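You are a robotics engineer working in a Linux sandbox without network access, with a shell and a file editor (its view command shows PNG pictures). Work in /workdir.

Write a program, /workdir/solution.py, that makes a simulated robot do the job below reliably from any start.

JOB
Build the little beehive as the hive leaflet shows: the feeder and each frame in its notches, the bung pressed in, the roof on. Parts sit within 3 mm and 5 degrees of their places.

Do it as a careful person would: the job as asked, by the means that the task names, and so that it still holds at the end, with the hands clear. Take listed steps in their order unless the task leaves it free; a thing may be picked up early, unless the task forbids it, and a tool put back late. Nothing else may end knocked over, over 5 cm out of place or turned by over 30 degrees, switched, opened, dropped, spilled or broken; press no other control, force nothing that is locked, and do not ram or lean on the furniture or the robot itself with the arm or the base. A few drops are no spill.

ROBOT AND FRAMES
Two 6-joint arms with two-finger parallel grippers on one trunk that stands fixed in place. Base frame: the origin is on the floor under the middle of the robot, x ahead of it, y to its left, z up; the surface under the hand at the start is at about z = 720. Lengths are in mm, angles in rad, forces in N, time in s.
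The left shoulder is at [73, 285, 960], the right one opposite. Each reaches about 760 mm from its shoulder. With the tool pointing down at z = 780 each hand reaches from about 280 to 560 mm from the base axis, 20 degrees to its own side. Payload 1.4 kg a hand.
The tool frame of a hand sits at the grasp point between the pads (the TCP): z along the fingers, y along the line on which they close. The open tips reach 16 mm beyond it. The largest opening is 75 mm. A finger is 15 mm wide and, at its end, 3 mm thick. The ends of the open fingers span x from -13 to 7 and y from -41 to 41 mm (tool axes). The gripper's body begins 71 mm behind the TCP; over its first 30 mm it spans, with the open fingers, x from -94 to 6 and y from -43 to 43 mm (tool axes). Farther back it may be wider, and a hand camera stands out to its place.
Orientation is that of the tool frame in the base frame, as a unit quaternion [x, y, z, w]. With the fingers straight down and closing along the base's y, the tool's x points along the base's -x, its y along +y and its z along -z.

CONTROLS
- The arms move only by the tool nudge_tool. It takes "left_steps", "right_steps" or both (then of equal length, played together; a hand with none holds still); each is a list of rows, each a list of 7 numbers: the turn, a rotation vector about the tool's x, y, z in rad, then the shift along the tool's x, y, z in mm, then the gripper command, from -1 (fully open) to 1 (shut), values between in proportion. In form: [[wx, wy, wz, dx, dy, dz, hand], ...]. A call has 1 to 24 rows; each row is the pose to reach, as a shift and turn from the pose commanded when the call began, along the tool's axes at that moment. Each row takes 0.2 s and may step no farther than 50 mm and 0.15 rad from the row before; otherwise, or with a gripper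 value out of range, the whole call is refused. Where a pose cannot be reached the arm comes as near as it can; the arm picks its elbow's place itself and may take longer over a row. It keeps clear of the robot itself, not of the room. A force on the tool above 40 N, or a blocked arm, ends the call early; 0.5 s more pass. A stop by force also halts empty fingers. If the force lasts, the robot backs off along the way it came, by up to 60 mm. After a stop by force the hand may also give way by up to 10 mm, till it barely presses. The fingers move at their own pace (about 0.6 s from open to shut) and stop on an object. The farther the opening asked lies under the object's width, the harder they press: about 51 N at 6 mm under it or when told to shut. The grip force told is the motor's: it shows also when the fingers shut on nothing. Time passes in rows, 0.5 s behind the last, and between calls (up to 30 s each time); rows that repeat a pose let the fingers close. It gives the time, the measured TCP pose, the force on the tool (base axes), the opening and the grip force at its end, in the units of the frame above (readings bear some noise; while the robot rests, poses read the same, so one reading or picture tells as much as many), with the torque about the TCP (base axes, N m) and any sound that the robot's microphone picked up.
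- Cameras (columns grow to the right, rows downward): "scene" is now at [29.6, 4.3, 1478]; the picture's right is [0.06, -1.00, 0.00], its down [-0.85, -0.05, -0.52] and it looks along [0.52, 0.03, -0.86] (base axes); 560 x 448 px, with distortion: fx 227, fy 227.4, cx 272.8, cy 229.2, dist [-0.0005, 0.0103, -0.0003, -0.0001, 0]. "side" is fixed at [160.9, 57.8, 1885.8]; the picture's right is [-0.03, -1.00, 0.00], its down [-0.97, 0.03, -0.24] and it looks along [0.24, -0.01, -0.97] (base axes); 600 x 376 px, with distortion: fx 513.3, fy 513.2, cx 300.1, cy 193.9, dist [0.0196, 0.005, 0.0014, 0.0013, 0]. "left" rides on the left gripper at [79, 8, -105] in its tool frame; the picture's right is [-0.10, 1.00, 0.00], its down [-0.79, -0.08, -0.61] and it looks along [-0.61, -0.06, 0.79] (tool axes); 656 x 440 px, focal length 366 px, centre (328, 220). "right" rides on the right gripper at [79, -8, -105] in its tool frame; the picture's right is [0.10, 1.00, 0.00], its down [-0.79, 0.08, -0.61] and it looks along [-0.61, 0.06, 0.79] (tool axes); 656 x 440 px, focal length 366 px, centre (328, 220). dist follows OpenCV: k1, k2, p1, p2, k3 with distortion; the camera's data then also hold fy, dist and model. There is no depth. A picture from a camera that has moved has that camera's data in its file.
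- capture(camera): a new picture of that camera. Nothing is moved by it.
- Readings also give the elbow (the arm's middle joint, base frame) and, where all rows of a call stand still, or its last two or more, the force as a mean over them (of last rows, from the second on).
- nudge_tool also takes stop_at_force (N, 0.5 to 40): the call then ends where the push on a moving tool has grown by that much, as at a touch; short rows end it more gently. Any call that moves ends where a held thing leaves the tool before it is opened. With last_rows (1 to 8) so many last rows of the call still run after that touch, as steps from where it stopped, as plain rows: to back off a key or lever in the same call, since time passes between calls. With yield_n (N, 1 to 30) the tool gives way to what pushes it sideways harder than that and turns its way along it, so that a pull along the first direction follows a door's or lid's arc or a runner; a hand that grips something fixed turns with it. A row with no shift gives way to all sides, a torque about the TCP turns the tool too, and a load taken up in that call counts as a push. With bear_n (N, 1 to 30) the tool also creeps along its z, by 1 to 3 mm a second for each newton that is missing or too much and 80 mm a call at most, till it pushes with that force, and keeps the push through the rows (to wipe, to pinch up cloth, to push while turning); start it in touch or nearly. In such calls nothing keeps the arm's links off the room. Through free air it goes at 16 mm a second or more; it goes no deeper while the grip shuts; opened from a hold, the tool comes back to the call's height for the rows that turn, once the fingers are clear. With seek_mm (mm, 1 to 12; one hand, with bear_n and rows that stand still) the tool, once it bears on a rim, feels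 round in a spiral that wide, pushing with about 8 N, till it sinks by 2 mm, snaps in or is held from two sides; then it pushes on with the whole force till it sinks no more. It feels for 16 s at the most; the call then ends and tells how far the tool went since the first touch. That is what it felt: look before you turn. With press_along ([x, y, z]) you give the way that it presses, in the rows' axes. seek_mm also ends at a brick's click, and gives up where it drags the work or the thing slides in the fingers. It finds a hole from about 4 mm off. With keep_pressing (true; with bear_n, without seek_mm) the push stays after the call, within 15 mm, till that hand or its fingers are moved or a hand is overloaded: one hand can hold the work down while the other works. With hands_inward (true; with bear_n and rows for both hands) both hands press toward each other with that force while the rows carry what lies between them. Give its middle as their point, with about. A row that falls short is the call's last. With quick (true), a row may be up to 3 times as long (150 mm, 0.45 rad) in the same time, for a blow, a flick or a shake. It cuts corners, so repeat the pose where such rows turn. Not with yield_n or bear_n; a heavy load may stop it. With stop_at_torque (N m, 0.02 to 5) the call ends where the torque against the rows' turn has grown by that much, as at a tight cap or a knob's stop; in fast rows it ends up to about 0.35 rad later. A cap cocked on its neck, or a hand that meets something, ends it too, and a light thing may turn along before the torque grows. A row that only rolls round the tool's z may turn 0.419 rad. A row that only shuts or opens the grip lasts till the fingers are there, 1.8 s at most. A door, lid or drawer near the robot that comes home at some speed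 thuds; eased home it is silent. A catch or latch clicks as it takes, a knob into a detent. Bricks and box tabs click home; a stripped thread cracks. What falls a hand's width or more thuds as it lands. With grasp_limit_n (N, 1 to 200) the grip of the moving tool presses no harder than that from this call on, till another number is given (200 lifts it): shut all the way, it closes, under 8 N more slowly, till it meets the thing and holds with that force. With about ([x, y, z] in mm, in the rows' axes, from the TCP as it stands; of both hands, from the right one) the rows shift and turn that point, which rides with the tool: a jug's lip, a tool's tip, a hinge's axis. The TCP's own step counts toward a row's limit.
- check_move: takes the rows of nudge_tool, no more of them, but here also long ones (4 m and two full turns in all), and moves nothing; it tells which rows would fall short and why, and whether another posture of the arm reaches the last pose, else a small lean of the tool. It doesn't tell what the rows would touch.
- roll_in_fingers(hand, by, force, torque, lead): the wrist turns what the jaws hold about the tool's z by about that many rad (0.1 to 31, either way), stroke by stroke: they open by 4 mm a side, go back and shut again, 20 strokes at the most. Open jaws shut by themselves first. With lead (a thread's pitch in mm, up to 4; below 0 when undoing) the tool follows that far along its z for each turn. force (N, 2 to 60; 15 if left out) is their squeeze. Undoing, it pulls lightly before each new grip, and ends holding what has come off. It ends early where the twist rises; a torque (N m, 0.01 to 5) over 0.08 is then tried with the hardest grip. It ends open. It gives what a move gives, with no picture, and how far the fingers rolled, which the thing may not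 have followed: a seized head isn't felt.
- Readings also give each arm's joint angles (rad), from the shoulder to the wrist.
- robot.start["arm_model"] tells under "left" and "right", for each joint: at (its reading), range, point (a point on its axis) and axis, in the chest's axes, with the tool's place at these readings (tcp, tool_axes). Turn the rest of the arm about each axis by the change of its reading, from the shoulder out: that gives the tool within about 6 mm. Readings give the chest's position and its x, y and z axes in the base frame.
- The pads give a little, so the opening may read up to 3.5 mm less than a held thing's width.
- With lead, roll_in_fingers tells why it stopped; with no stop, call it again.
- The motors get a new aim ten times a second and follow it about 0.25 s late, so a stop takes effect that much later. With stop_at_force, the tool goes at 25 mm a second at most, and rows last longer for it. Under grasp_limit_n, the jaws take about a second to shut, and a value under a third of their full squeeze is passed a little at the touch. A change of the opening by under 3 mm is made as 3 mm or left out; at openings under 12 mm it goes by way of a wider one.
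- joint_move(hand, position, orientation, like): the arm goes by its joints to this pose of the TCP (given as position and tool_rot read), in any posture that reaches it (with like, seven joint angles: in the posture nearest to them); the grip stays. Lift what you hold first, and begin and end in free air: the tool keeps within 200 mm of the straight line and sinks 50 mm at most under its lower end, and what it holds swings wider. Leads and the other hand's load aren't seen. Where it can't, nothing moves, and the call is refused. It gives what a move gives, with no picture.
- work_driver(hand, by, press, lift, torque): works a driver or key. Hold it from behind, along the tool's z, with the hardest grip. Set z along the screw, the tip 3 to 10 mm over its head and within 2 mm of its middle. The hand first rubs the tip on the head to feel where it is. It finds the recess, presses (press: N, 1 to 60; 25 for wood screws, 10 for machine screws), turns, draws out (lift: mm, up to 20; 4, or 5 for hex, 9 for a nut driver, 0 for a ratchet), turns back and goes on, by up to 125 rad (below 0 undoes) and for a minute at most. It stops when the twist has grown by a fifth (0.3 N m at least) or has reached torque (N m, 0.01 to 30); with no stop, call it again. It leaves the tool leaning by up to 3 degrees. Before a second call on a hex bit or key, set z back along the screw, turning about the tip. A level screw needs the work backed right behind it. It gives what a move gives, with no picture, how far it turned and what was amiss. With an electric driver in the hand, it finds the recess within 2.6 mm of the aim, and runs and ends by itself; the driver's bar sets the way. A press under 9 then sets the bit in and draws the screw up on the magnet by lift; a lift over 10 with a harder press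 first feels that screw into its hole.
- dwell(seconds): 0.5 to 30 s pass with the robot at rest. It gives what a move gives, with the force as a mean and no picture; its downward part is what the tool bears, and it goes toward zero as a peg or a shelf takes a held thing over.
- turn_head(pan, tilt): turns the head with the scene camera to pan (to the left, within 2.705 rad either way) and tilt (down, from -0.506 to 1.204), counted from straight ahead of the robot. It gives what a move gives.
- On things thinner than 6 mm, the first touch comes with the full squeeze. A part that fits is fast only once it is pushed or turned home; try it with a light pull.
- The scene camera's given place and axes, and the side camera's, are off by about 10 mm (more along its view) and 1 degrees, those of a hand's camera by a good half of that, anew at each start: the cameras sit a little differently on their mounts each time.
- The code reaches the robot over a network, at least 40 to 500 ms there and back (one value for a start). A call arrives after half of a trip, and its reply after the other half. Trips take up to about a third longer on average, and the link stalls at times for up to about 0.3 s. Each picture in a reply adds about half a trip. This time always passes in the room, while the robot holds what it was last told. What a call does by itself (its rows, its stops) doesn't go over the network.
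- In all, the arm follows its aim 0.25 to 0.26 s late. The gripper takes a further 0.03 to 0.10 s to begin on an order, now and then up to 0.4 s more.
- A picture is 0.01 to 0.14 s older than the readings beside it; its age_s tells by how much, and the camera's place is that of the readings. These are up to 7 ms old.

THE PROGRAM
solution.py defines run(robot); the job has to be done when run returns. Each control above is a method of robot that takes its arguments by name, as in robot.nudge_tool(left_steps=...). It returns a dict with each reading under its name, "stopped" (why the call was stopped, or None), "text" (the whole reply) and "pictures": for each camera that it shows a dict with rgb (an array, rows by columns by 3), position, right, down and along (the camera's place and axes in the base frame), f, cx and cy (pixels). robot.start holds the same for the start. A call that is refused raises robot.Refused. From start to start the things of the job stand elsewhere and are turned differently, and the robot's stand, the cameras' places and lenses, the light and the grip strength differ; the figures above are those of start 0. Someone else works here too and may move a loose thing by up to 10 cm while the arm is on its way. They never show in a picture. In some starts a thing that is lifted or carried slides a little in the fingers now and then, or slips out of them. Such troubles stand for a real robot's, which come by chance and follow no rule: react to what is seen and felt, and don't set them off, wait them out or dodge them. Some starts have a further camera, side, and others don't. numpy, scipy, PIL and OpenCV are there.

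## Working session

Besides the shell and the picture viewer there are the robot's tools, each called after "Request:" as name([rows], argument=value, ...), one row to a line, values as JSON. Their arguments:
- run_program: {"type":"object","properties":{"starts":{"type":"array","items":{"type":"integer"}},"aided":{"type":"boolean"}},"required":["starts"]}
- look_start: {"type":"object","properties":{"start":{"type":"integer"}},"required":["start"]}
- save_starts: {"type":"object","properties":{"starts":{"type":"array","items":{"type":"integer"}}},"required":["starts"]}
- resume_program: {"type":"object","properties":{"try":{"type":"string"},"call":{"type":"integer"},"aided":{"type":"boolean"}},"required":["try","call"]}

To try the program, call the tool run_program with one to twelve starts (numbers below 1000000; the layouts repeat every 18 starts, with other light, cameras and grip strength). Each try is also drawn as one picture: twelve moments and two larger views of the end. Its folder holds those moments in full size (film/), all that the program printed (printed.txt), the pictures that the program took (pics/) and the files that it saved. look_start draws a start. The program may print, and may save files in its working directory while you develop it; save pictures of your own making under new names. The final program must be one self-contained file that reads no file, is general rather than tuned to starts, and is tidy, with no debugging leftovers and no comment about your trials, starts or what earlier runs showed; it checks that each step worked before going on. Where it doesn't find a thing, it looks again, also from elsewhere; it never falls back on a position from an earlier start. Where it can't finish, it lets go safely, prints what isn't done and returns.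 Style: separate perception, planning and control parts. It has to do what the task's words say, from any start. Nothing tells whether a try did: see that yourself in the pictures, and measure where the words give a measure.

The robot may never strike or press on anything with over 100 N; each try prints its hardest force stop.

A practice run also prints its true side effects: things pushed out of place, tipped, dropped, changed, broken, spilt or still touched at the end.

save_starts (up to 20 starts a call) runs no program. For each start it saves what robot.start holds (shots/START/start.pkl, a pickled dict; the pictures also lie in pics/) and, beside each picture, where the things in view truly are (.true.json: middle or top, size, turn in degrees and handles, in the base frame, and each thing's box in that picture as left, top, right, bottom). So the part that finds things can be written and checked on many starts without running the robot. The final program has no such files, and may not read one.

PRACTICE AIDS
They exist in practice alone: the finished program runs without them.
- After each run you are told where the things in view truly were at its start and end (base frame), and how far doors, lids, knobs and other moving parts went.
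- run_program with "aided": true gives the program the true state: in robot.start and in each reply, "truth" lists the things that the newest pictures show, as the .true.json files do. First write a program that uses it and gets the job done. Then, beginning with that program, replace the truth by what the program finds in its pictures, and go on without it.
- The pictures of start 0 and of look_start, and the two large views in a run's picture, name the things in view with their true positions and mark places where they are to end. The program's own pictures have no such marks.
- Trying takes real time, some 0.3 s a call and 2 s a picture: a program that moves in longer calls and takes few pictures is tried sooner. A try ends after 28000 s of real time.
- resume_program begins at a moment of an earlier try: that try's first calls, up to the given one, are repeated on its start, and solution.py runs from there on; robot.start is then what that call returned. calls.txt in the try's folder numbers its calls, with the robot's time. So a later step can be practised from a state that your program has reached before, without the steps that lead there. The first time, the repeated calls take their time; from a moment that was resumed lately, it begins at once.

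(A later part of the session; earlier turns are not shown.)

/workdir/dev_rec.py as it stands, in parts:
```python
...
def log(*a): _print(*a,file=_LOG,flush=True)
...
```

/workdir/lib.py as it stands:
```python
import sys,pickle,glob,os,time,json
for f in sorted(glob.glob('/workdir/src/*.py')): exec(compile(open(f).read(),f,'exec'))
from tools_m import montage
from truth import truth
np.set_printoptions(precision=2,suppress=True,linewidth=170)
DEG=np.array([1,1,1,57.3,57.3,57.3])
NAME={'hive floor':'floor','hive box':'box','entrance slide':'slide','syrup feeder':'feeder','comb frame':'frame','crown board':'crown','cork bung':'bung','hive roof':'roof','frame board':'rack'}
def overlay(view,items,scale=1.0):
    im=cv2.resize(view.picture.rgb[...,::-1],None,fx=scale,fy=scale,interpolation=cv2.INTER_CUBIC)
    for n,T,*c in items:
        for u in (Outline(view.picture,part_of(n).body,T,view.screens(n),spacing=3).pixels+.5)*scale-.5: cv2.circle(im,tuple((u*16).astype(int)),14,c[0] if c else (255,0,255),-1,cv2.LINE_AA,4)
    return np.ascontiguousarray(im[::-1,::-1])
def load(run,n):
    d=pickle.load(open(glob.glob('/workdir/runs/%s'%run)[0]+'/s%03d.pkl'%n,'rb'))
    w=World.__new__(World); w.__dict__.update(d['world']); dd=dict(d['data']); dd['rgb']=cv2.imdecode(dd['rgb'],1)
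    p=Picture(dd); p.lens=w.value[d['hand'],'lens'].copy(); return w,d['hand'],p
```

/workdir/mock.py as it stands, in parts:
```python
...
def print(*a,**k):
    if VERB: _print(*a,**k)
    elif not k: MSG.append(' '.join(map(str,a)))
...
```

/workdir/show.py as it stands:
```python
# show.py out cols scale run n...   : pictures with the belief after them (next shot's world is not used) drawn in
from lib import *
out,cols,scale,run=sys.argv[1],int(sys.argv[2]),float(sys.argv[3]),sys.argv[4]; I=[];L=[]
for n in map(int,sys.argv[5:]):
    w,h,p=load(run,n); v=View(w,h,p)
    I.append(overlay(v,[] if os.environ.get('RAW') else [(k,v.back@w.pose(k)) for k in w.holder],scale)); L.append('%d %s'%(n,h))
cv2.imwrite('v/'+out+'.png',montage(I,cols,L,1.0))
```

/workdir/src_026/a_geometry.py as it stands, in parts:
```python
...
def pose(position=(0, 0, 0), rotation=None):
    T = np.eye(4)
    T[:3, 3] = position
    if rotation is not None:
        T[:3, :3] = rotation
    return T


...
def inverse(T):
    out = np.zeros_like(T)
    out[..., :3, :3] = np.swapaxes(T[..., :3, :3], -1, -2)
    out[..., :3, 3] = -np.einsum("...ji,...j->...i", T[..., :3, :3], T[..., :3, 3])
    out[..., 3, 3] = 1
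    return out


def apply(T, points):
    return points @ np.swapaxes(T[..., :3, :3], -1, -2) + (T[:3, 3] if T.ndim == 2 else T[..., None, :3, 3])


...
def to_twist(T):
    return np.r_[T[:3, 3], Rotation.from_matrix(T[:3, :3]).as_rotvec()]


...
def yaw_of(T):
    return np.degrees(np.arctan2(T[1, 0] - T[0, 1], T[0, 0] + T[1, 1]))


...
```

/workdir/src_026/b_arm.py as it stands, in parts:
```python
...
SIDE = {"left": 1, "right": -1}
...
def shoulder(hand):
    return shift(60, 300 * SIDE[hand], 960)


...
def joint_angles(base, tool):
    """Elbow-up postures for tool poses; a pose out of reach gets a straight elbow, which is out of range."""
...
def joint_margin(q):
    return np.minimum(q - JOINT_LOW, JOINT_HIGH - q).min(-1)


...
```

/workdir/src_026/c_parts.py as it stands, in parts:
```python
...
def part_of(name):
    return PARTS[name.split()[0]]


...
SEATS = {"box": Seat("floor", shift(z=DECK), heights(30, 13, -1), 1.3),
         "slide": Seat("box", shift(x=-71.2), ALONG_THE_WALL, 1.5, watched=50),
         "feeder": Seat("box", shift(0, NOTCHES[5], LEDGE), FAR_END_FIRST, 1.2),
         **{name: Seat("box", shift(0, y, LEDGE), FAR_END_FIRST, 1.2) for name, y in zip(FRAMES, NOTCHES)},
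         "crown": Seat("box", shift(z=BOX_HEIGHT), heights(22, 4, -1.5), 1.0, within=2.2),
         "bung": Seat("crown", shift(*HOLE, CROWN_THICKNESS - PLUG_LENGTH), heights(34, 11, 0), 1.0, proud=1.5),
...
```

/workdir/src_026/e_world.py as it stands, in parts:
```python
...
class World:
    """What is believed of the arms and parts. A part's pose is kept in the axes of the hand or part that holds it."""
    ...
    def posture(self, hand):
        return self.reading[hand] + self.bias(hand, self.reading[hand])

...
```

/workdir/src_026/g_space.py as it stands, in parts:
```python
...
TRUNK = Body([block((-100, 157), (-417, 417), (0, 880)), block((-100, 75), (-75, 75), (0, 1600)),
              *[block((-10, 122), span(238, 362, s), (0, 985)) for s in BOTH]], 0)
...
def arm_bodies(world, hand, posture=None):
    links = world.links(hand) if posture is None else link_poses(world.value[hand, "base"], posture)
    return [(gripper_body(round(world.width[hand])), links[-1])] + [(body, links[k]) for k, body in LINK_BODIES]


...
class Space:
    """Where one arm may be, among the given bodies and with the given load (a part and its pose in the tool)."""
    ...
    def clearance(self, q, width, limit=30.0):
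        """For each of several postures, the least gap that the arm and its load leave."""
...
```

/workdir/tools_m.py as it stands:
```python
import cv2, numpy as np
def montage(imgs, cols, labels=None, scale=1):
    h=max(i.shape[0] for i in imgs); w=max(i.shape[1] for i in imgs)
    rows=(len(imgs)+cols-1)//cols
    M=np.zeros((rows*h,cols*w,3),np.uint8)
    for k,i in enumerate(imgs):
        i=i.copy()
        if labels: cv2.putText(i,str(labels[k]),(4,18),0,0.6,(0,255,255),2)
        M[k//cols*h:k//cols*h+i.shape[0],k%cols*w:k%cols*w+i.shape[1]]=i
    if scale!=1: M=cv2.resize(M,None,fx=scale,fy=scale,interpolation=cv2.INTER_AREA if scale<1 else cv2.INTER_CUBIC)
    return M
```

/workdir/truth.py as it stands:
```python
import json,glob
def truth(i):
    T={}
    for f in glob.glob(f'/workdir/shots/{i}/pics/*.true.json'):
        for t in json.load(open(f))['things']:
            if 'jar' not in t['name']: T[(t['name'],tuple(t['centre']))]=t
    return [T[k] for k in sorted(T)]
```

```bash
cd /workdir; export OMP_NUM_THREADS=1 OPENBLAS_NUM_THREADS=1; python show.py a 2 1.2 026_start48 93 94 107 108; sed -n '/^38[5-9] /p;/^39[0-4] /p' runs/026_start48/trace.txt
```

```text
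385 r 1 t736.6 [410.4 -35.9 868.4] lead [-1.3  0.   4.9] [ 0.6 -0.1 -0.2] F [ 0.3  0.3 -0.5] w 17.3 58.1 
386 r 1 t737.4 [409.5 -35.2 868.2] lead [-1.3  0.8  5.7] [ 0.8 -0.3  0. ] F [-3.5 -1.7 -2.4] w 17.3 57.8 
387 r 2 t738.5 [409.4 -35.6 861.7] lead [-1.1  0.   1.5] [ 0.6  0.3 -0.1] F [2.8 2.1 1.9] w 17.3 58.1 
388 r 2 t739.5 [410.3 -36.4 862. ] lead [ 1.7 -0.3 -4.9] [-0.2 -0.3 -0. ] F [5.  4.  3.7] w 17.3 58.0 
389 r 2 t740.6 [409.2 -35.4 869.4] lead [-2.1  0.3  2.1] [ 0.2  0.5 -0. ] F [-0.3 -0.4 -2. ] w 17.3 58.1 
392 r 2 t742.8 [409.1 -35.3 861.6] lead [-2.1  0.2 -0.7] [-0.2  0.4  0. ] F [2.3 1.2 1.7] w 17.3 57.6 
393 r 1 t743.8 [410.2 -36.9 861.9] lead [ 0.9  0.8 -5.1] [-0.3 -0.6  0.2] F [6.3 4.4 2.3] w 17.3 57.8 
394 r 2 t744.8 [409.6 -37.7 867. ] lead [-3.6  3.1  7.9] [ 0.3 -0.   0.3] F [-0.6  0.  -4.8] w 17.3 57.7 
```

View /workdir/v/a.png

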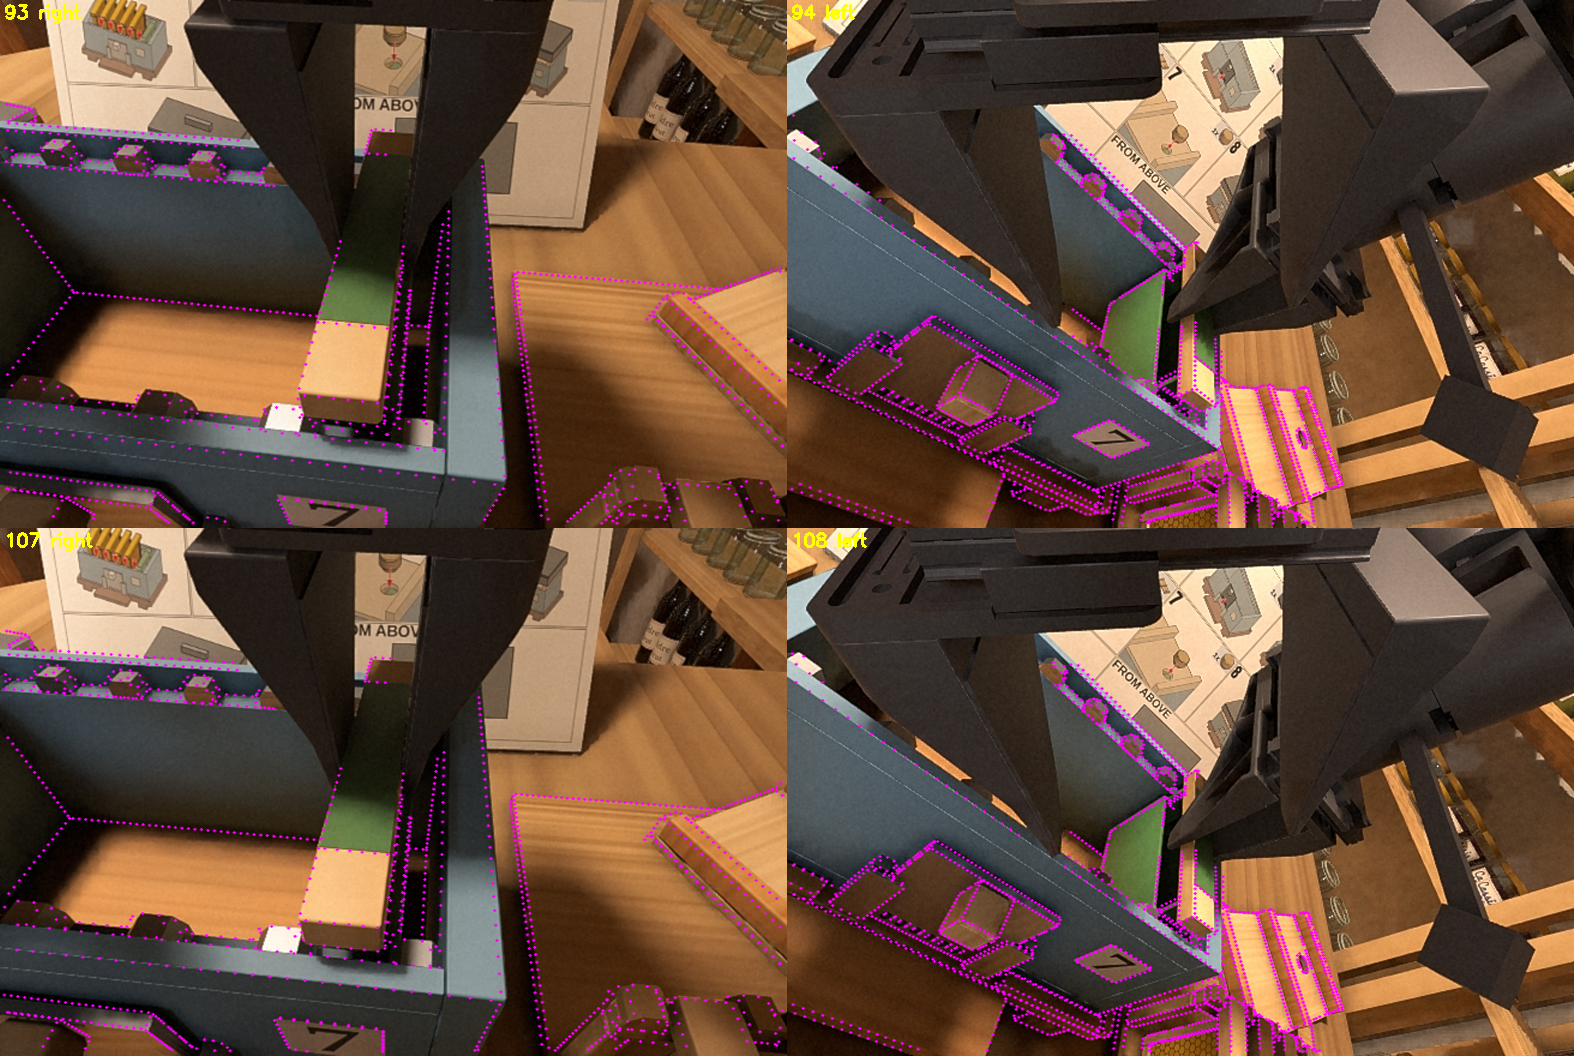

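```bash
cd /workdir; export OMP_NUM_THREADS=1 OPENBLAS_NUM_THREADS=1; cat > feel.py <<'E'
# feel.py run name first_call last_call : believed pose of the held part relative to its seat at each call
from lib import *
import re
run,name,a,b=sys.argv[1],sys.argv[2],int(sys.argv[3]),int(sys.argv[4])
calls=pickle.load(open(f'runs/{run}/calls.pkl','rb'))
shots=[(int(m[2]),int(m[1])) for l in open(f'runs/{run}/log.txt') if (m:=re.match(r'shot (\d+) \w+ call (\d+)',l))]
last=None
for c,h,C,M,held,ld,F,Tq in calls:
    if a<=c<=b and held==name:
        n=next(s for cc,s in shots if cc>c)
        if n!=last: d=pickle.load(open(f'runs/{run}/s%03d.pkl'%n,'rb')); last=n; print('--')
        w=World.__new__(World); w.__dict__.update(d['world'])
        if w.holder.get(name)!=h: continue
        w.reading[h]=joint_angles(shoulder(h),M); w.load[h]=ld
        T=inverse(w.pose(SEATS[name].base)@SEATS[name].place)@w.pose(name); T=min((T@A for A in part_of(name).alike),key=lambda T:abs(yaw_of(T)))
        ends=apply(T,np.array([[-59.3,0,0],[59.3,0,0],[0,0,-70.]]))-np.array([[-59.3,0,0],[59.3,0,0],[0,0,-70.]])
        print(c,h[0],np.round(to_twist(T)*DEG,1),'near',ends[0].round(1),'far',ends[1].round(1),'bot',ends[2].round(1),'lead',(C[:3,3]-M[:3,3]).round(1),'F',F)
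E
python feel.py 026_start48 feeder 380 441
```

```text
--
382 r [ 0.3  0.5 19.7  0.   1.8  0.2] near [ 0.4  0.4 21.6] far [ 0.3  0.7 17.8] bot [-1.9  0.6 19.7] lead [-1.8  0.2 -1. ] F [4.9 4.1 0.1]
--
385 r [-0.7 -0.2 17.9 -0.2  2.  -0. ] near [-0.7 -0.2 19.9] far [-0.8 -0.2 15.8] bot [-3.1 -0.5 17.9] lead [-1.3  0.   4.9] F [ 0.3  0.3 -0.5]
386 r [-1.6  0.5 17.6 -0.2  2.   0.1] near [-1.6  0.4 19.7] far [-1.7  0.6 15.6] bot [-4.   0.2 17.7] lead [-1.3  0.8  5.7] F [-3.5 -1.7 -2.4]
387 r [-1.6  0.1 11.2 -0.   1.6  0.1] near [-1.6 -0.  12.9] far [-1.6  0.2  9.5] bot [-3.6  0.1 11.2] lead [-1.1  0.   1.5] F [2.8 2.1 1.9]
388 r [-0.7 -0.7 11.6  0.2  1.2  0. ] near [-0.7 -0.7 12.8] far [-0.7 -0.7 10.3] bot [-2.2 -0.4 11.6] lead [ 1.7 -0.3 -4.9] F [5.  4.  3.7]
389 r [-1.9  0.3 18.9  0.1  1.8  0.1] near [-1.9  0.2 20.7] far [-1.9  0.5 17.1] bot [-4.1  0.5 18.9] lead [-2.1  0.3  2.1] F [-0.3 -0.4 -2. ]
--
392 r [-1.6  0.  11.3  0.2  1.7 -0. ] near [-1.6  0.1 13. ] far [-1.7  0.   9.5] bot [-3.7  0.3 11.3] lead [-2.1  0.2 -0.7] F [2.3 1.2 1.7]
393 r [-0.5 -1.5 11.6  0.3  1.7 -0.1] near [-0.5 -1.4 13.3] far [-0.6 -1.7  9.8] bot [-2.6 -1.1 11.6] lead [ 0.9  0.8 -5.1] F [6.3 4.4 2.3]
394 r [-1.2 -2.4 16.7  0.   1.8 -0.4] near [-1.2 -1.9 18.6] far [-1.2 -2.8 14.8] bot [-3.4 -2.3 16.7] lead [-3.6  3.1  7.9] F [-0.6  0.  -4.8]
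--
397 r [-2.1  0.1 18.6  0.1  1.7  0.1] near [-2.1  0.  20.4] far [-2.2  0.1 16.8] bot [-4.2  0.2 18.6] lead [-4.3  2.3  7. ] F [-4.1 -4.7 -2.1]
398 r [-1.9  0.2 21.6  0.1  1.6 -0.1] near [-1.9  0.3 23.3] far [-2.   0.1 20. ] bot [-3.9  0.3 21.7] lead [-5.3  1.1  2.7] F [1.7 0.4 0. ]
399 r [-1.8  0.4 19.7  0.2  1.6 -0. ] near [-1.8  0.4 21.4] far [-1.8  0.4 18.1] bot [-3.8  0.6 19.8] lead [-6.4  0.7  1.1] F [ 2.4  0.7 -0.4]
400 r [-2.4  0.6 20.8  0.1  1.7  0.1] near [-2.4  0.5 22.6] far [-2.5  0.7 19. ] bot [-4.5  0.7 20.8] lead [-6.9 -0.   0.8] F [ 0.2 -1.2 -1.5]
401 r [-2.3  0.3 12.6  0.3  1.5 -0. ] near [-2.3  0.3 14.1] far [-2.4  0.2 11. ] bot [-4.2  0.6 12.6] lead [-7.  -0.1 -2.9] F [4.  1.1 1.1]
402 r [-1.8  0.2 11.4  0.1  1.3 -0.1] near [-1.8  0.3 12.7] far [-1.8  0.2 10.1] bot [-3.3  0.3 11.4] lead [-3.8 -0.5 -6. ] F [ 1.1 -0.8  2.6]
403 r [-1.6  0.8 20.9 -0.1  2.2  0.2] near [-1.6  0.6 23.2] far [-1.6  1.  18.7] bot [-4.2  0.7 21. ] lead [-4.3 -1.4 -1.1] F [-6.9 -5.2 -2.6]
--
406 r [-0.3  0.9 11.2  0.2  1.8  0.1] near [-0.2  0.8 13. ] far [-0.3  1.1  9.4] bot [-2.4  1.2 11.2] lead [-5.2 -1.6 -2.6] F [0.3 0.3 0.6]
407 r [-0.2  1.2 10.7  0.   1.6  0.2] near [-0.2  0.9 12.4] far [-0.3  1.5  9. ] bot [-2.2  1.2 10.8] lead [-1.3 -2.4 -5.9] F [1.  0.2 3.4]
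408 r [-1.4  1.4 18.2  0.   2.   0.1] near [-1.4  1.3 20.2] far [-1.5  1.6 16.1] bot [-3.9  1.5 18.2] lead [-5.5  1.1  5.1] F [ 0.  -0.6 -1.6]
--
411 r [-1.3  1.4 11.2  0.3  1.6  0. ] near [-1.3  1.4 12.8] far [-1.3  1.5  9.5] bot [-3.2  1.8 11.2] lead [-6.8  0.6 -2.1] F [3.3 0.9 0.8]
412 r [-0.8  1.  10.7  0.1  1.6 -0. ] near [-0.8  1.  12.3] far [-0.8  1.   9. ] bot [-2.7  1.2 10.7] lead [-3.2 -0.2 -5.9] F [-1.3 -1.6  2.9]
413 r [-1.1 -0.8 15.4  0.2  1.8 -0.1] near [-1.  -0.6 17.2] far [-1.1 -0.9 13.5] bot [-3.3 -0.6 15.4] lead [-5.2 -1.4  8.3] F [ 0.6  1.3 -1.9]
--
416 r [-1.3 -0.9 18.2  0.1  1.6 -0.1] near [-1.3 -0.8 19.9] far [-1.3 -1.  16.5] bot [-3.3 -0.8 18.2] lead [-6.1 -1.8  4.3] F [-0.2  0.1 -1.9]
417 r [-1.   0.7 21.4  0.2  1.5  0.3] near [-1.   0.3 23. ] far [-1.1  1.  19.8] bot [-2.9  0.9 21.4] lead [-7.1 -3.3  1.5] F [ 8.4  4.6 -0.2]
418 r [-0.4 -1.7 19.2  0.2  1.9 -0.2] near [-0.3 -1.4 21.1] far [-0.4 -1.9 17.2] bot [-2.6 -1.4 19.2] lead [-8.5 -2.9  1.5] F [6.4 4.8 0.3]
419 r [-1.7 -1.6 18.8  0.1  2.1 -0. ] near [-1.6 -1.6 21. ] far [-1.7 -1.6 16.6] bot [-4.2 -1.5 18.9] lead [-9.2 -1.9  3. ] F [ 0.2 -0.5 -0.7]
420 r [-1.5 -1.3 13.3  0.3  1.8  0. ] near [-1.5 -1.3 15.1] far [-1.5 -1.3 11.4] bot [-3.6 -0.9 13.3] lead [-8.9 -2.  -2.9] F [ 0.5  1.2 -0.9]
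421 r [-0.9 -1.9 10.4  0.3  1.4  0.1] near [-0.9 -2.  11.9] far [-0.9 -1.8  9. ] bot [-2.7 -1.5 10.5] lead [-5.8 -2.  -4.5] F [-0.1 -0.4  2.3]
422 r [-1.8 -1.6 11.1  0.2  0.4 -0. ] near [-1.8 -1.6 11.5] far [-1.8 -1.6 10.7] bot [-2.3 -1.4 11.1] lead [ -6.7   0.4 -11. ] F [5.9 2.3 6.6]
423 r [-3.3 -0.4 18.2 -0.   1.4 -0.1] near [-3.2 -0.3 19.7] far [-3.3 -0.5 16.8] bot [-5.  -0.4 18.2] lead [-9.8 -1.   2.5] F [ 5.7  2.6 -1.2]
--
426 r [-2.1 -0.5 20.7 -0.1  1.5  0. ] near [-2.1 -0.6 22.2] far [-2.1 -0.5 19.1] bot [-4.  -0.6 20.7] lead [-11.9  -0.2   1.5] F [-0.4 -1.7 -0.9]
427 r [-2.  -0.1 20.8  0.1  1.5 -0.2] near [-2.   0.  22.3] far [-2.  -0.3 19.2] bot [-3.9 -0.1 20.8] lead [-13.4  -0.6   0.3] F [ 2.9  0.2 -0.3]
428 r [-2.2 -0.1 20.8  0.1  1.5 -0.2] near [-2.2  0.  22.3] far [-2.2 -0.3 19.2] bot [-4.1 -0.1 20.8] lead [-14.8  -0.8  -0.5] F [ 2.4 -0.8  1. ]
429 r [-2.5 -0.2 20.6 -0.1  1.5 -0.2] near [-2.5 -0.1 22.1] far [-2.5 -0.4 19. ] bot [-4.4 -0.3 20.6] lead [-15.8  -0.9  -1.4] F [ 2.1 -0.9 -1.3]
430 r [-2.6 -0.4 11.5  0.2  1.3 -0.2] near [-2.6 -0.2 12.8] far [-2.6 -0.5 10.2] bot [-4.2 -0.2 11.5] lead [-16.4  -0.6  -3.6] F [2.6 0.4 1. ]
431 r [-2.1 -0.  11.8  0.5  0.8 -0.1] near [-2.1  0.1 12.7] far [-2.1 -0.2 10.9] bot [-3.1  0.6 11.8] lead [-13.   -1.8  -8.3] F [4.1 1.7 4.7]
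432 r [-1.  -1.5 16.5  0.   2.  -0.1] near [-1.  -1.4 18.6] far [-1.1 -1.5 14.5] bot [-3.5 -1.4 16.5] lead [-11.7  -0.8   1.3] F [-3.4 -3.1 -1.8]
--
435 r [-1.9  0.4 18.2 -0.1  2.2  0. ] near [-1.9  0.4 20.4] far [-2.   0.4 15.9] bot [-4.6  0.2 18.2] lead [-10.7  -1.9   0.6] F [ 3.7  1.3 -0.5]
436 r [-0.3 -0.9 19.6 -0.2  2.4  0.1] near [-0.2 -1.  22.2] far [-0.3 -0.7 17.1] bot [-3.2 -1.1 19.7] lead [-10.7  -1.    0.6] F [-0.8 -0.1 -2.2]
437 r [-1.2  1.  12.4  0.1  2.3  0.3] near [-1.1  0.7 14.8] far [-1.2  1.3 10. ] bot [-4.   1.1 12.5] lead [-11.3  -1.2  -3.1] F [ 1.7 -0.1  0.5]
438 r [ 0.5 -0.2 10.   0.2  1.9  0. ] near [ 0.5 -0.2 12. ] far [ 0.5 -0.1  8.1] bot [-1.8  0.  10.1] lead [-8.1 -1.6 -4. ] F [ 1.2 -0.2  3.6]
439 r [-2.8  1.1 12.1  1.1  0.1  0.1] near [-2.8  1.  12.2] far [-2.8  1.2 12.1] bot [-2.9  2.5 12.1] lead [ -9.9  -0.6 -11.4] F [4.  1.7 4.6]
440 r [-2.9  1.1 12.   1.1  0.1  0.1] near [-2.9  1.  12.1] far [-2.9  1.2 12. ] bot [-3.   2.5 12. ] lead [ -9.8  -0.6 -11.3] F [2.9 0.4 4.3]
441 r [-9.4 -2.4 94.9  0.1  2.3  0.2] near [-9.3 -2.6 97.3] far [-9.4 -2.3 92.5] bot [-12.2  -2.3  95. ] lead [-2.   3.1  2.2] F [-2.8 -3.  -2.3]
```

```bash
cd /workdir; export OMP_NUM_THREADS=1 OPENBLAS_NUM_THREADS=1; cat > t_.py <<'E'
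from lib import *
w,h,p=load('026_start48',107)
for h in SIDE: print(h,w.reading[h],joint_margin(w.reading[h]),w.pose(h)[:3,3],w.pose(h)[:3,2])
s=Space(w,'right',arm_bodies(w,'left')); print(s.clearance(w.posture('right')[None],17,100.))
s=Space(w,'right',[(TRUNK,pose())]); print(s.clearance(w.posture('right')[None],17,100.))
E
python t_.py; sed -n '424,432p' runs/026_start48/calls.txt | cut -c1-300; grep -n "NOTE" runs/026_start48/log.txt | cut -c1-200 | head -20
```

```text
left [-0.39  0.06  2.29  0.13 -0.68  0.85] 0.7405740277953943 [325.58  53.1  927.15] [ 0.2  -0.74 -0.64]
right [ 0.61  0.77  1.2   1.09 -0.04 -0.6 ] 0.4476780020795683 [405.62 -32.69 867.41] [ 0.12 -0.   -0.99]
[33.94]
[42.94]
424 771.9 s capture
425 772.5 s capture
426 773.8 s nudge_tool
427 774.6 s nudge_tool
428 775.5 s nudge_tool
429 776.3 s nudge_tool
430 777.6 s nudge_tool
431 778.4 s nudge_tool
432 779.5 s nudge_tool
473:  NOTE 363 stopped in row 7 (right hand): the held thing left the tool; the commanded pose is now the measured one [] [0.1, -0.7, -1.3] [-0.7, -1.1, -2.0]
667:  NOTE 521 stopped in row 2 (right hand): the arm was blocked; the commanded pose is now the measured one ['stops so far: 1'] [0.2, -0.4, 0.1] [1.2, -0.1, 0.9]
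669:  NOTE 522  ['stops so far: 1'] [-1.4, -0.3, -0.3] [1.4, 0.0, 2.0]
672:  NOTE 523  ['stops so far: 1'] [1.2, -0.3, 0.2] [1.3, 0.8, 2.2]
673:  NOTE 524  ['stops so far: 1'] [2.8, -0.8, 2.6] [1.7, -0.9, 0.9]
676:  NOTE 525  ['stops so far: 1'] [0.7, -0.3, 0.4] [-1.5, -1.3, -1.4]
678:  NOTE 526  ['stops so far: 1'] [3.5, 0.2, 1.1] [0.5, -0.2, -0.7]
686:  NOTE 529  ['stops so far: 1'] [0.6, 0.4, 1.5] [5.8, 4.8, 0.2]
688:  NOTE 530  ['stops so far: 1'] [1.4, 0.3, 0.6] [1.9, 0.1, 6.9]
695:  NOTE 533  ['stops so far: 1'] [0.0, 0.3, 0.3] [6.8, -0.6, 11.7]
696:  NOTE 534  ['stops so far: 1'] [0.8, 0.9, 0.8] [2.8, -5.0, 21.7]
697:  NOTE 535  ['stops so far: 1'] [-0.6, 0.8, 1.1] [2.8, -8.6, 28.7]
698:  NOTE 536 stopped in row 2 (right hand): the arm was blocked; the commanded pose is now the measured one ['stops so far: 2'] [0.1, 0.5, -0.7] [-2.3, -3.0, 1.8]
700:  NOTE 537  ['stops so far: 2'] [-0.9, 0.3, -0.5] [-1.1, -3.5, 3.0]
703:  NOTE 538  ['stops so far: 2'] [-0.7, 0.4, 0.7] [-0.2, 0.3, -2.2]
704:  NOTE 539  ['stops so far: 2'] [-0.8, -0.7, -4.0] [0.0, -0.6, -2.1]
707:  NOTE 540  ['stops so far: 2'] [0.5, 0.4, -2.0] [-2.0, -4.7, -1.1]
708:  NOTE 541  ['stops so far: 2'] [0.2, -0.9, -2.3] [-3.3, -7.7, 0.8]
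709:  NOTE 542  ['stops so far: 2'] [-0.2, -0.3, -0.6] [3.8, 7.5, -3.2]
713:  NOTE 544  ['stops so far: 2'] [0.8, -1.2, -1.2] [1.3, 3.7, -0.8]
```

```bash
cd /workdir; export OMP_NUM_THREADS=1 OPENBLAS_NUM_THREADS=1; sed -n '655,730p' runs/026_start48/log.txt | grep -v "NOTE 5[0-9][0-9]  " | cut -c1-170; awk '$1>=516 && $1<=540' runs/026_start48/trace.txt
```

```text
   see box True 0.84 n505 [-0.4  0.8  0.3  0.  -0.  -0.2]
   see feeder True 0.81 n174 [-1.6 -0.2  1.3 -0.3  0.9 -0.1]
shot 128 left call 514 t 872 real 3865 cpu 222 mem 487
   see box True 0.82 n591 [-1.2 -0.8 -0.5 -0.   0.  -0.4]
   see feeder True 0.78/0.79/0.80/0.80 n197 [ 0.4  0.4 -0.3  0.1 -0.3 -0.2]
  line_up [3.4 0.1] call 514
shot 129 right call 516 t 875 real 3887 cpu 223 mem 487
   see box True 0.81 n371 [-3.   0.9 -2.4 -0.1  0.3  0.2]
   see feeder True 0.57/0.60/0.75 n186 [-1.4  0.1  2.5  0.1 23.   0.6]
shot 130 left call 517 t 875 real 3895 cpu 223 mem 487
   see box True 0.80 n559 [ 0.1 -0.1  0.  -0.  -0.  -0. ]
   see feeder True 0.72/0.73/0.73/0.73 n225 [ 0.5  0.3 -0.4 -0.   0.  -0.1]
  NOTE 521 stopped in row 2 (right hand): the arm was blocked; the commanded pose is now the measured one ['stops so far: 1'] [0.2, -0.4, 0.1] [1.2, -0.1, 0.9]
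PRINT Trouble: the right arm was stopped in row 2 (right hand): the arm was blocked; the commanded pose is now the measured one.
  fingers right 0 17.2 58.2 [1.4, 0.0, 2.0]
  misfit feeder [26.2 48.1] sd [1.1 1.2 1.2 0.3 0.3 0.3] [ 22.2 -78.  134.6]
  go left [ 191.2  510.9 1232.4] call 524
PLAN feeder ['r w18 t32 a0 @[-0.  0. -1.]']
  go right [397.6 -33.6 934.2] call 525
  go left [339.7  84.2 924.3] call 526
shot 131 right call 527 t 895 real 4032 cpu 225 mem 487
   see box True 0.76/0.76 n431 [ 0.7 -1.5  0.1 -0.2 -0.   0.4]
   see feeder True 0.43/0.62/0.65 n108 [-4.2  0.1 10.5  3.1 28.4  1.3]
shot 132 left call 528 t 895 real 4038 cpu 226 mem 487
   see box True 0.83 n452 [ 0.4 -1.3 -0.2 -0.  -0.1 -0.1]
   see feeder False 0.38/0.44/0.48/0.50 n191 [-1.3 -0.4  8.5 -0.7 -8.8  3.2]
  line_up [0.7 1.5] call 529
shot 133 right call 531 t 901 real 4071 cpu 227 mem 487
   see box True 0.74/0.74 n345 [-2.3 -0.9 -1.6 -0.3  0.3  0.3]
   see feeder True 0.57/0.56/0.67 n156 [-4.8  0.1 11.5 -0.2 25.9 -0.1]
shot 134 left call 532 t 901 real 4082 cpu 228 mem 487
   see box True 0.82 n404 [ 0.2 -0.1  0.1 -0.   0.  -0.1]
   see feeder True 0.69/0.70/0.76/0.72 n227 [ 4.2  1.6 -6.   0.7  7.6 -0.9]
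  NOTE 536 stopped in row 2 (right hand): the arm was blocked; the commanded pose is now the measured one ['stops so far: 2'] [0.1, 0.5, -0.7] [-2.3, -3.0, 1.8]
PRINT Trouble: the right arm was stopped in row 2 (right hand): the arm was blocked; the commanded pose is now the measured one.
  fingers right 0 17.2 57.6 [-1.1, -3.5, 3.0]
  misfit feeder [17.1 67.6] sd [3.5 1.5 4.7 0.8 1.2 0.9] [ 13.2 -81.9 153.3]
  go left [ 186.4  506.1 1234.8] call 539
PLAN feeder ['r w18 t70 a0 @[ 8.  0. -8.]', 'l w18 t19 a0 @[-0.  0.  0.]']
  go right [337.5 372.5 814.5] call 542
shot 135 right call 543 t 925 real 4218 cpu 231 mem 487
   see feeder True 0.60/0.65/0.59 n118 [-1.4 -0.1  2.6 -0.2  3.4  0.3]
  bear -0.15 [338.8 381.1 808.8] [-2.3, -6.7, 3.3] call 546
  bear 0.0 [339.  380.6 808.4] [-0.2, -2.0, -0.5] call 547
  fingers right 27 27.2 0.0 [-0.5, -1.9, 0.1]
  misfit feeder [417.6 -25.7] sd [2.8 3.  3.6 2.  2.4 2. ] [-68.  325.8  63.2]
PLAN feeder ['l w18 t19 a0 @[-0.  0.  0.]']
  go right [ 265.5 -416.5 1240.5] call 552
  go left [326.8 353.9 870.8] call 553
shot 136 left call 554 t 946 real 4279 cpu 232 mem 487
518 r 5 t878.8 [427.1 -27.6 887.8] lead [-44.9  -3.9 -53.7] [-2.3 10.9  1.6] F [ 4.1 -2.5 15.8] w 17.3 57.5 
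519 r 2 t879.9 [424.9 -26.6 882.6] lead [-70.7 -16.6 -72.2] [-4.6 17.7  2.4] F [ 3.4 -3.6 20.6] w 17.2 57.5 
520 r 2 t880.9 [422.6 -28.7 879.8] lead [-92.3 -24.7 -80.8] [-6.3 23.   3.2] F [ 3.3 -1.8 22.7] w 17.2 58.1 
521 r 2 t882.5 [430.9 -27.8 886.9] lead [0. 0. 0.] [0. 0. 0.] F [ 1.2 -0.1  0.9] w 17.2 58.2 STOP
522 r 3 t883.7 [430.4 -27.6 886.6] lead [ 0.5 -0.2  0.3] [-0.1 -0.1 -0. ] F [1.4 0.  2. ] w 17.2 58.2 
523 r 1 t884.6 [430.4 -27.3 886.9] lead [ 1.  -0.1  2.4] [-0.1 -0.6 -0.1] F [1.3 0.8 2.2] w 17.2 57.2 
524 l 19 t889.1 [ 198.5  513.2 1244. ] lead [-2.5 -4.  -3.7] [-0.4  0.9 -0.3] F [ 2.8 -0.8  2.6] w 75.0 0.1 
525 r 3 t890.4 [401.8 -37.5 931.4] lead [ 7.   3.5 16. ] [ 1.1 -3.3 -0.4] F [-1.5 -1.3 -1.4] w 17.2 57.7 
526 l 18 t895.2 [342.2  77.9 932.9] lead [-6.  -4.5 -7.8] [-0.1  0.6 -0.8] F [3.5 0.2 1.1] w 75.0 0.1 
529 r 3 t898.6 [408.9 -35.5 943.4] lead [ 7.2  2.7 14.4] [ 0.6 -3.6 -0.6] F [5.8 4.8 0.2] w 17.2 58.3 
530 r 9 t901.1 [424.2 -25.1 891.6] lead [ -7.2  -7.4 -18.1] [-2.7  2.2 -0.2] F [1.9 0.1 6.9] w 17.2 58.1 
533 r 9 t905.5 [427.2 -31.3 892.7] lead [-25.1 -13.7 -57.6] [-10.1   8.5   4. ] F [ 6.8 -0.6 11.7] w 17.2 58.4 
534 r 3 t906.8 [426.2 -27.8 888.4] lead [-43.9 -28.9 -91.1] [-14.8  14.7   5. ] F [ 2.8 -5.  21.7] w 17.2 58.3 
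535 r 2 t907.8 [425.1 -28.5 882.5] lead [ -63.3  -44.7 -114.1] [-18.1  19.6   5.5] F [ 2.8 -8.6 28.7] w 17.2 57.8 
536 r 2 t909.5 [430.6 -31.1 898.1] lead [0. 0. 0.] [0. 0. 0.] F [-2.3 -3.   1.8] w 17.2 57.7 STOP
537 r 3 t910.8 [429.8 -31.1 894.5] lead [ 0.8 -0.   3.6] [ 0.6 -0.6 -0.4] F [-1.1 -3.5  3. ] w 17.2 57.6 
538 r 3 t912.1 [425.6 -32.  906.5] lead [ 6.   0.9 24.1] [ 3.3 -3.8 -1.4] F [-0.2  0.3 -2.2] w 17.2 57.8 
539 l 18 t916.6 [ 195.4  510.1 1243.1] lead [ 2.8 -0.9 -6.3] [-0.1  0.8 -0.3] F [-0.8 -0.7 -4. ] w 75.0 0.1 
540 r 10 t921.6 [ 431.9  209.1 1002.8] lead [ 8.  -5.9 30.8] [ 3.  -3.5 -1.4] F [-2.  -4.7 -1.1] w 17.2 58.0 
```

```bash
cd /workdir; export OMP_NUM_THREADS=1 OPENBLAS_NUM_THREADS=1; python show.py a 2 1.2 026_start48 127 128 129 130; awk '$1>=505 && $1<=517' runs/026_start48/trace.txt; python feel.py 026_start48 feeder 505 518
```

```text
505 r 1 t855.0 [407.5 -35.3 869.8] lead [-10.7  -1.2   2.1] [-0.4  2.4  0.4] F [ 0.3 -0.2 -0.2] w 17.3 57.7 
506 r 3 t856.2 [407.3 -34.9 863.5] lead [-11.6  -2.4  -3.7] [-0.5  2.6  0.3] F [1.1 0.  0.4] w 17.3 58.0 
507 r 2 t857.3 [407.9 -35.5 861.3] lead [-7.9 -2.3 -3.7] [-0.5  1.7  0.5] F [3.4 2.2 2.7] w 17.3 57.7 
508 r 3 t858.5 [407.7 -35.5 861.3] lead [-7.7 -2.3 -3.7] [-0.5  1.7  0.5] F [3.7 1.4 1.4] w 17.3 58.2 
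509 r 10 t861.2 [402.2 -39.1 945.3] lead [-2.3  2.1  1.8] [0.8 0.5 0.1] F [-7.2 -5.5 -3.7] w 17.3 58.0 
510 l 19 t865.7 [ 199.1  510.5 1243.1] lead [-3.6  0.5  0. ] [0.5 0.1 0.3] F [ 0.8 -1.1 -3.9] w 75.0 0.1 
511 r 1 t866.7 [408.2 -33.7 948.2] lead [-0.7  0.7  5.2] [ 0.4 -0.7 -0.2] F [8.9 6.5 1.3] w 17.3 58.1 
512 l 19 t871.5 [339.5  56.1 944.5] lead [-5.8 -2.7 -5.4] [-0.3  0.7 -0.4] F [-2.4  0.8 -0.4] w 75.0 0.1 
515 r 9 t875.4 [424.2 -35.5 904.4] lead [-19.5   2.8 -34.6] [-2.1  5.2  0.6] F [-0.6 -5.5 11.1] w 17.3 57.6 
--
505 r [-0.9  0.1 18.9 -0.1  2.3  0. ] near [-0.9  0.1 21.3] far [-1.   0.1 16.5] bot [-3.8 -0.  19. ] lead [-10.7  -1.2   2.1] F [ 0.3 -0.2 -0.2]
506 r [-1.1  0.5 12.6 -0.1  2.3  0. ] near [-1.   0.4 15. ] far [-1.1  0.5 10.2] bot [-3.9  0.4 12.7] lead [-11.6  -2.4  -3.7] F [1.1 0.  0.4]
507 r [-0.4 -0.2 10.5 -0.1  1.9 -0.1] near [-0.4 -0.1 12.4] far [-0.4 -0.3  8.5] bot [-2.7 -0.3 10.5] lead [-7.9 -2.3 -3.7] F [3.4 2.2 2.7]
508 r [-0.6 -0.2 10.5 -0.1  1.9 -0.1] near [-0.6 -0.1 12.4] far [-0.6 -0.3  8.5] bot [-2.9 -0.2 10.5] lead [-7.7 -2.3 -3.7] F [3.7 1.4 1.4]
509 r [-7.2 -3.5 94.1 -1.5  4.2  0.2] near [-7.1 -3.6 98.5] far [-7.4 -3.4 89.7] bot [-12.4  -5.3  94.3] lead [-2.3  2.1  1.8] F [-7.2 -5.5 -3.7]
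511 r [-0.9  2.2 97.6  0.7  0.4  0.2] near [-0.9  1.9 98. ] far [-0.9  2.4 97.2] bot [-1.4  3.  97.6] lead [-0.7  0.7  5.2] F [8.9 6.5 1.3]
--
515 r [15.5 -0.2 55.1  2.6 -2.9 -0.5] near [15.6  0.4 52.1] far [15.5 -0.9 58.1] bot [19.1  2.9 55.3] lead [-19.5   2.8 -34.6] F [-0.6 -5.5 11.1]
--
518 r [18.8  7.1 43.5  0.5 -4.1 -0.9] near [19.   8.  39.4] far [18.7  6.1 47.7] bot [23.8  7.7 43.7] lead [-44.9  -3.9 -53.7] F [ 4.1 -2.5 15.8]
```

View /workdir/v/a.png

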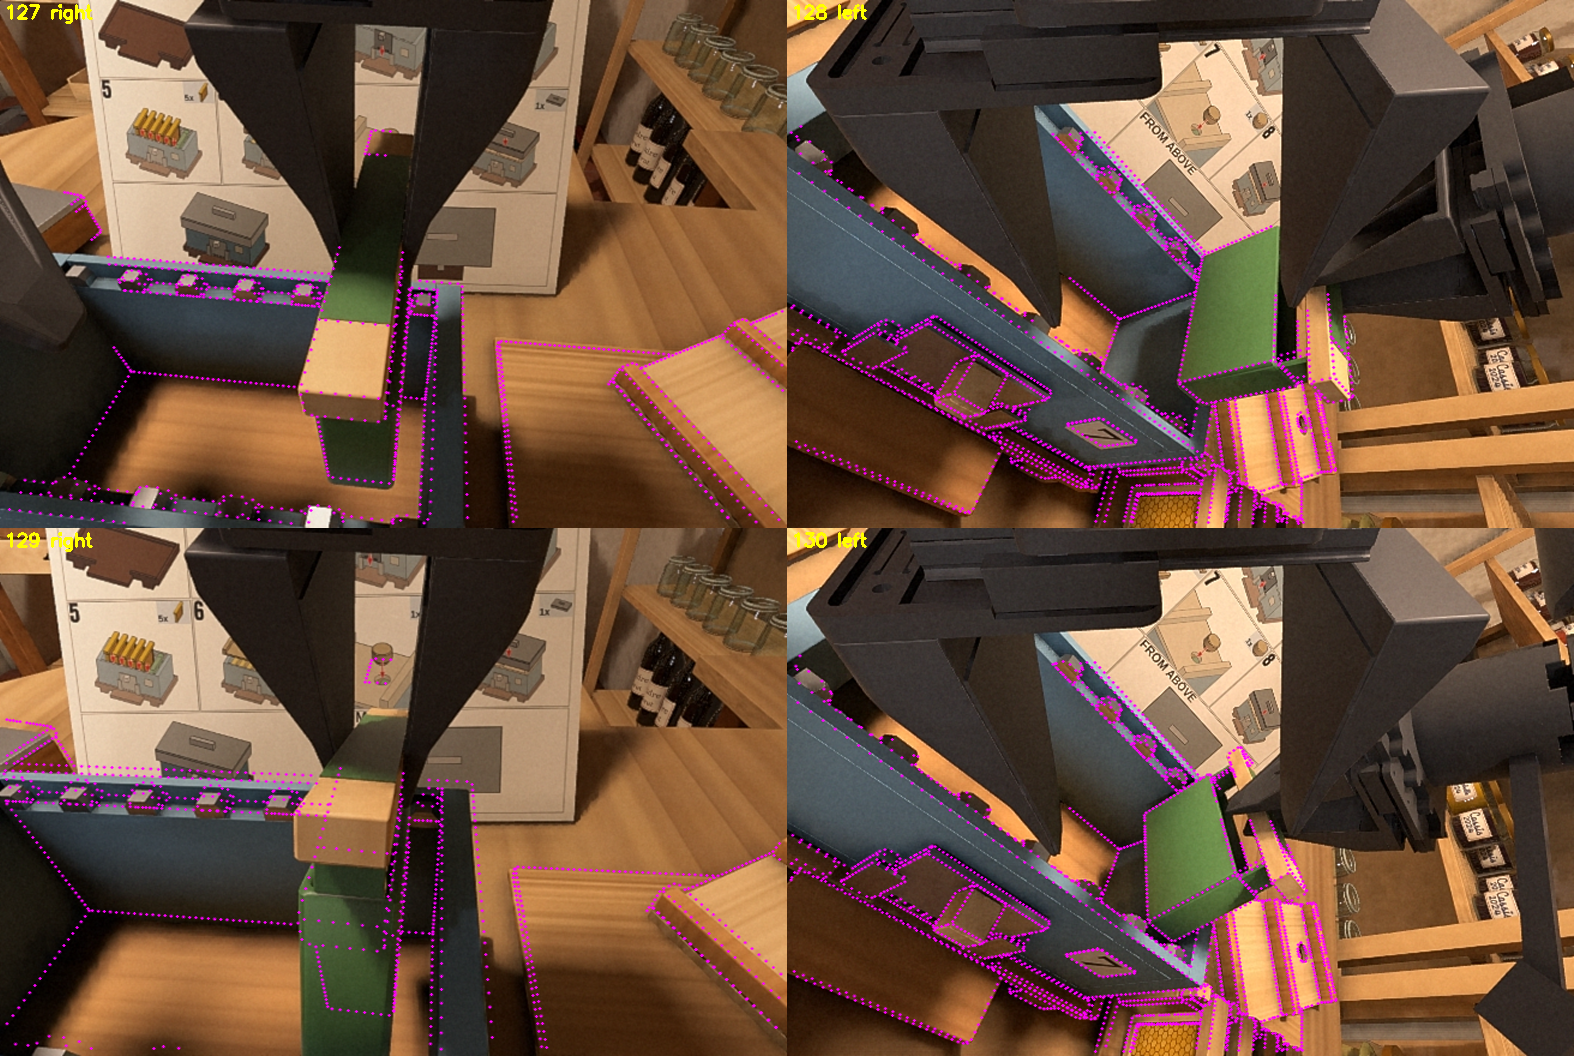

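```bash
cd /workdir; export OMP_NUM_THREADS=1 OPENBLAS_NUM_THREADS=1; grep "^shot" runs/026_start40/log.txt | tail -4; python show.py a 2 1.1 026_start40 119 120 121 3; cat why.py
```

```text
shot 118 right call 357 t 698 real 3226 cpu 128 mem 481
shot 119 left call 359 t 712 real 3286 cpu 137 mem 481
shot 120 left call 361 t 718 real 3308 cpu 141 mem 481
shot 121 left call 371 t 737 real 3394 cpu 145 mem 481
# why.py layout part : which grasps are reachable at the start, and what blocks them
from reach import *
i,name=int(sys.argv[1]),sys.argv[2]; w=world_for(i,name); part=part_of(name); T=w.pose(name); print(T.round(2)); print('in rack',(inverse(w.pose('rack'))@T)[:3,3], apply(inverse(w.pose('rack'))@T,part.body.corners).min(0), apply(inverse(w.pose('rack'))@T,part.body.corners).max(0))
B={n:[(part_of(n).body,w.pose(n))] for n in w.holder}; B['trunk']=[(TRUNK,pose())]; B['table']=[(TABLE_TOP,pose())]; B['around']=[(SURROUNDINGS,w.pose('floor'))]
rows=[]
for h in SIDE:
    sp=Space(w,h,())
    for k,g in enumerate(part.grasps):
        q,m=sp.solve(np.array([T@g.T@shift(z=-d) for d in (0,10,22,36,APPROACH)]))
        if m.min()>0:
            c={n:Space(w,h,b).clearance(q,g.opening,8.).min() for n,b in B.items()}
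            rows.append((min(c.values()),h,k,g.width,round(float(m.min()),2),(g.T@shift(z=8))[:3,3].round(),(T@g.T)[:3,2].round(2),{n:round(float(v),1) for n,v in c.items() if v<6}))
for r in sorted(rows,key=lambda r:-r[0])[:int(sys.argv[3]) if sys.argv[3:] else 8]: print(*r[1:])
t=time.time(); L=plan_legs(w,name); print(L and [(l.hand,l.grasp.width,l.end.in_air) for l in L],time.time()-t)
```

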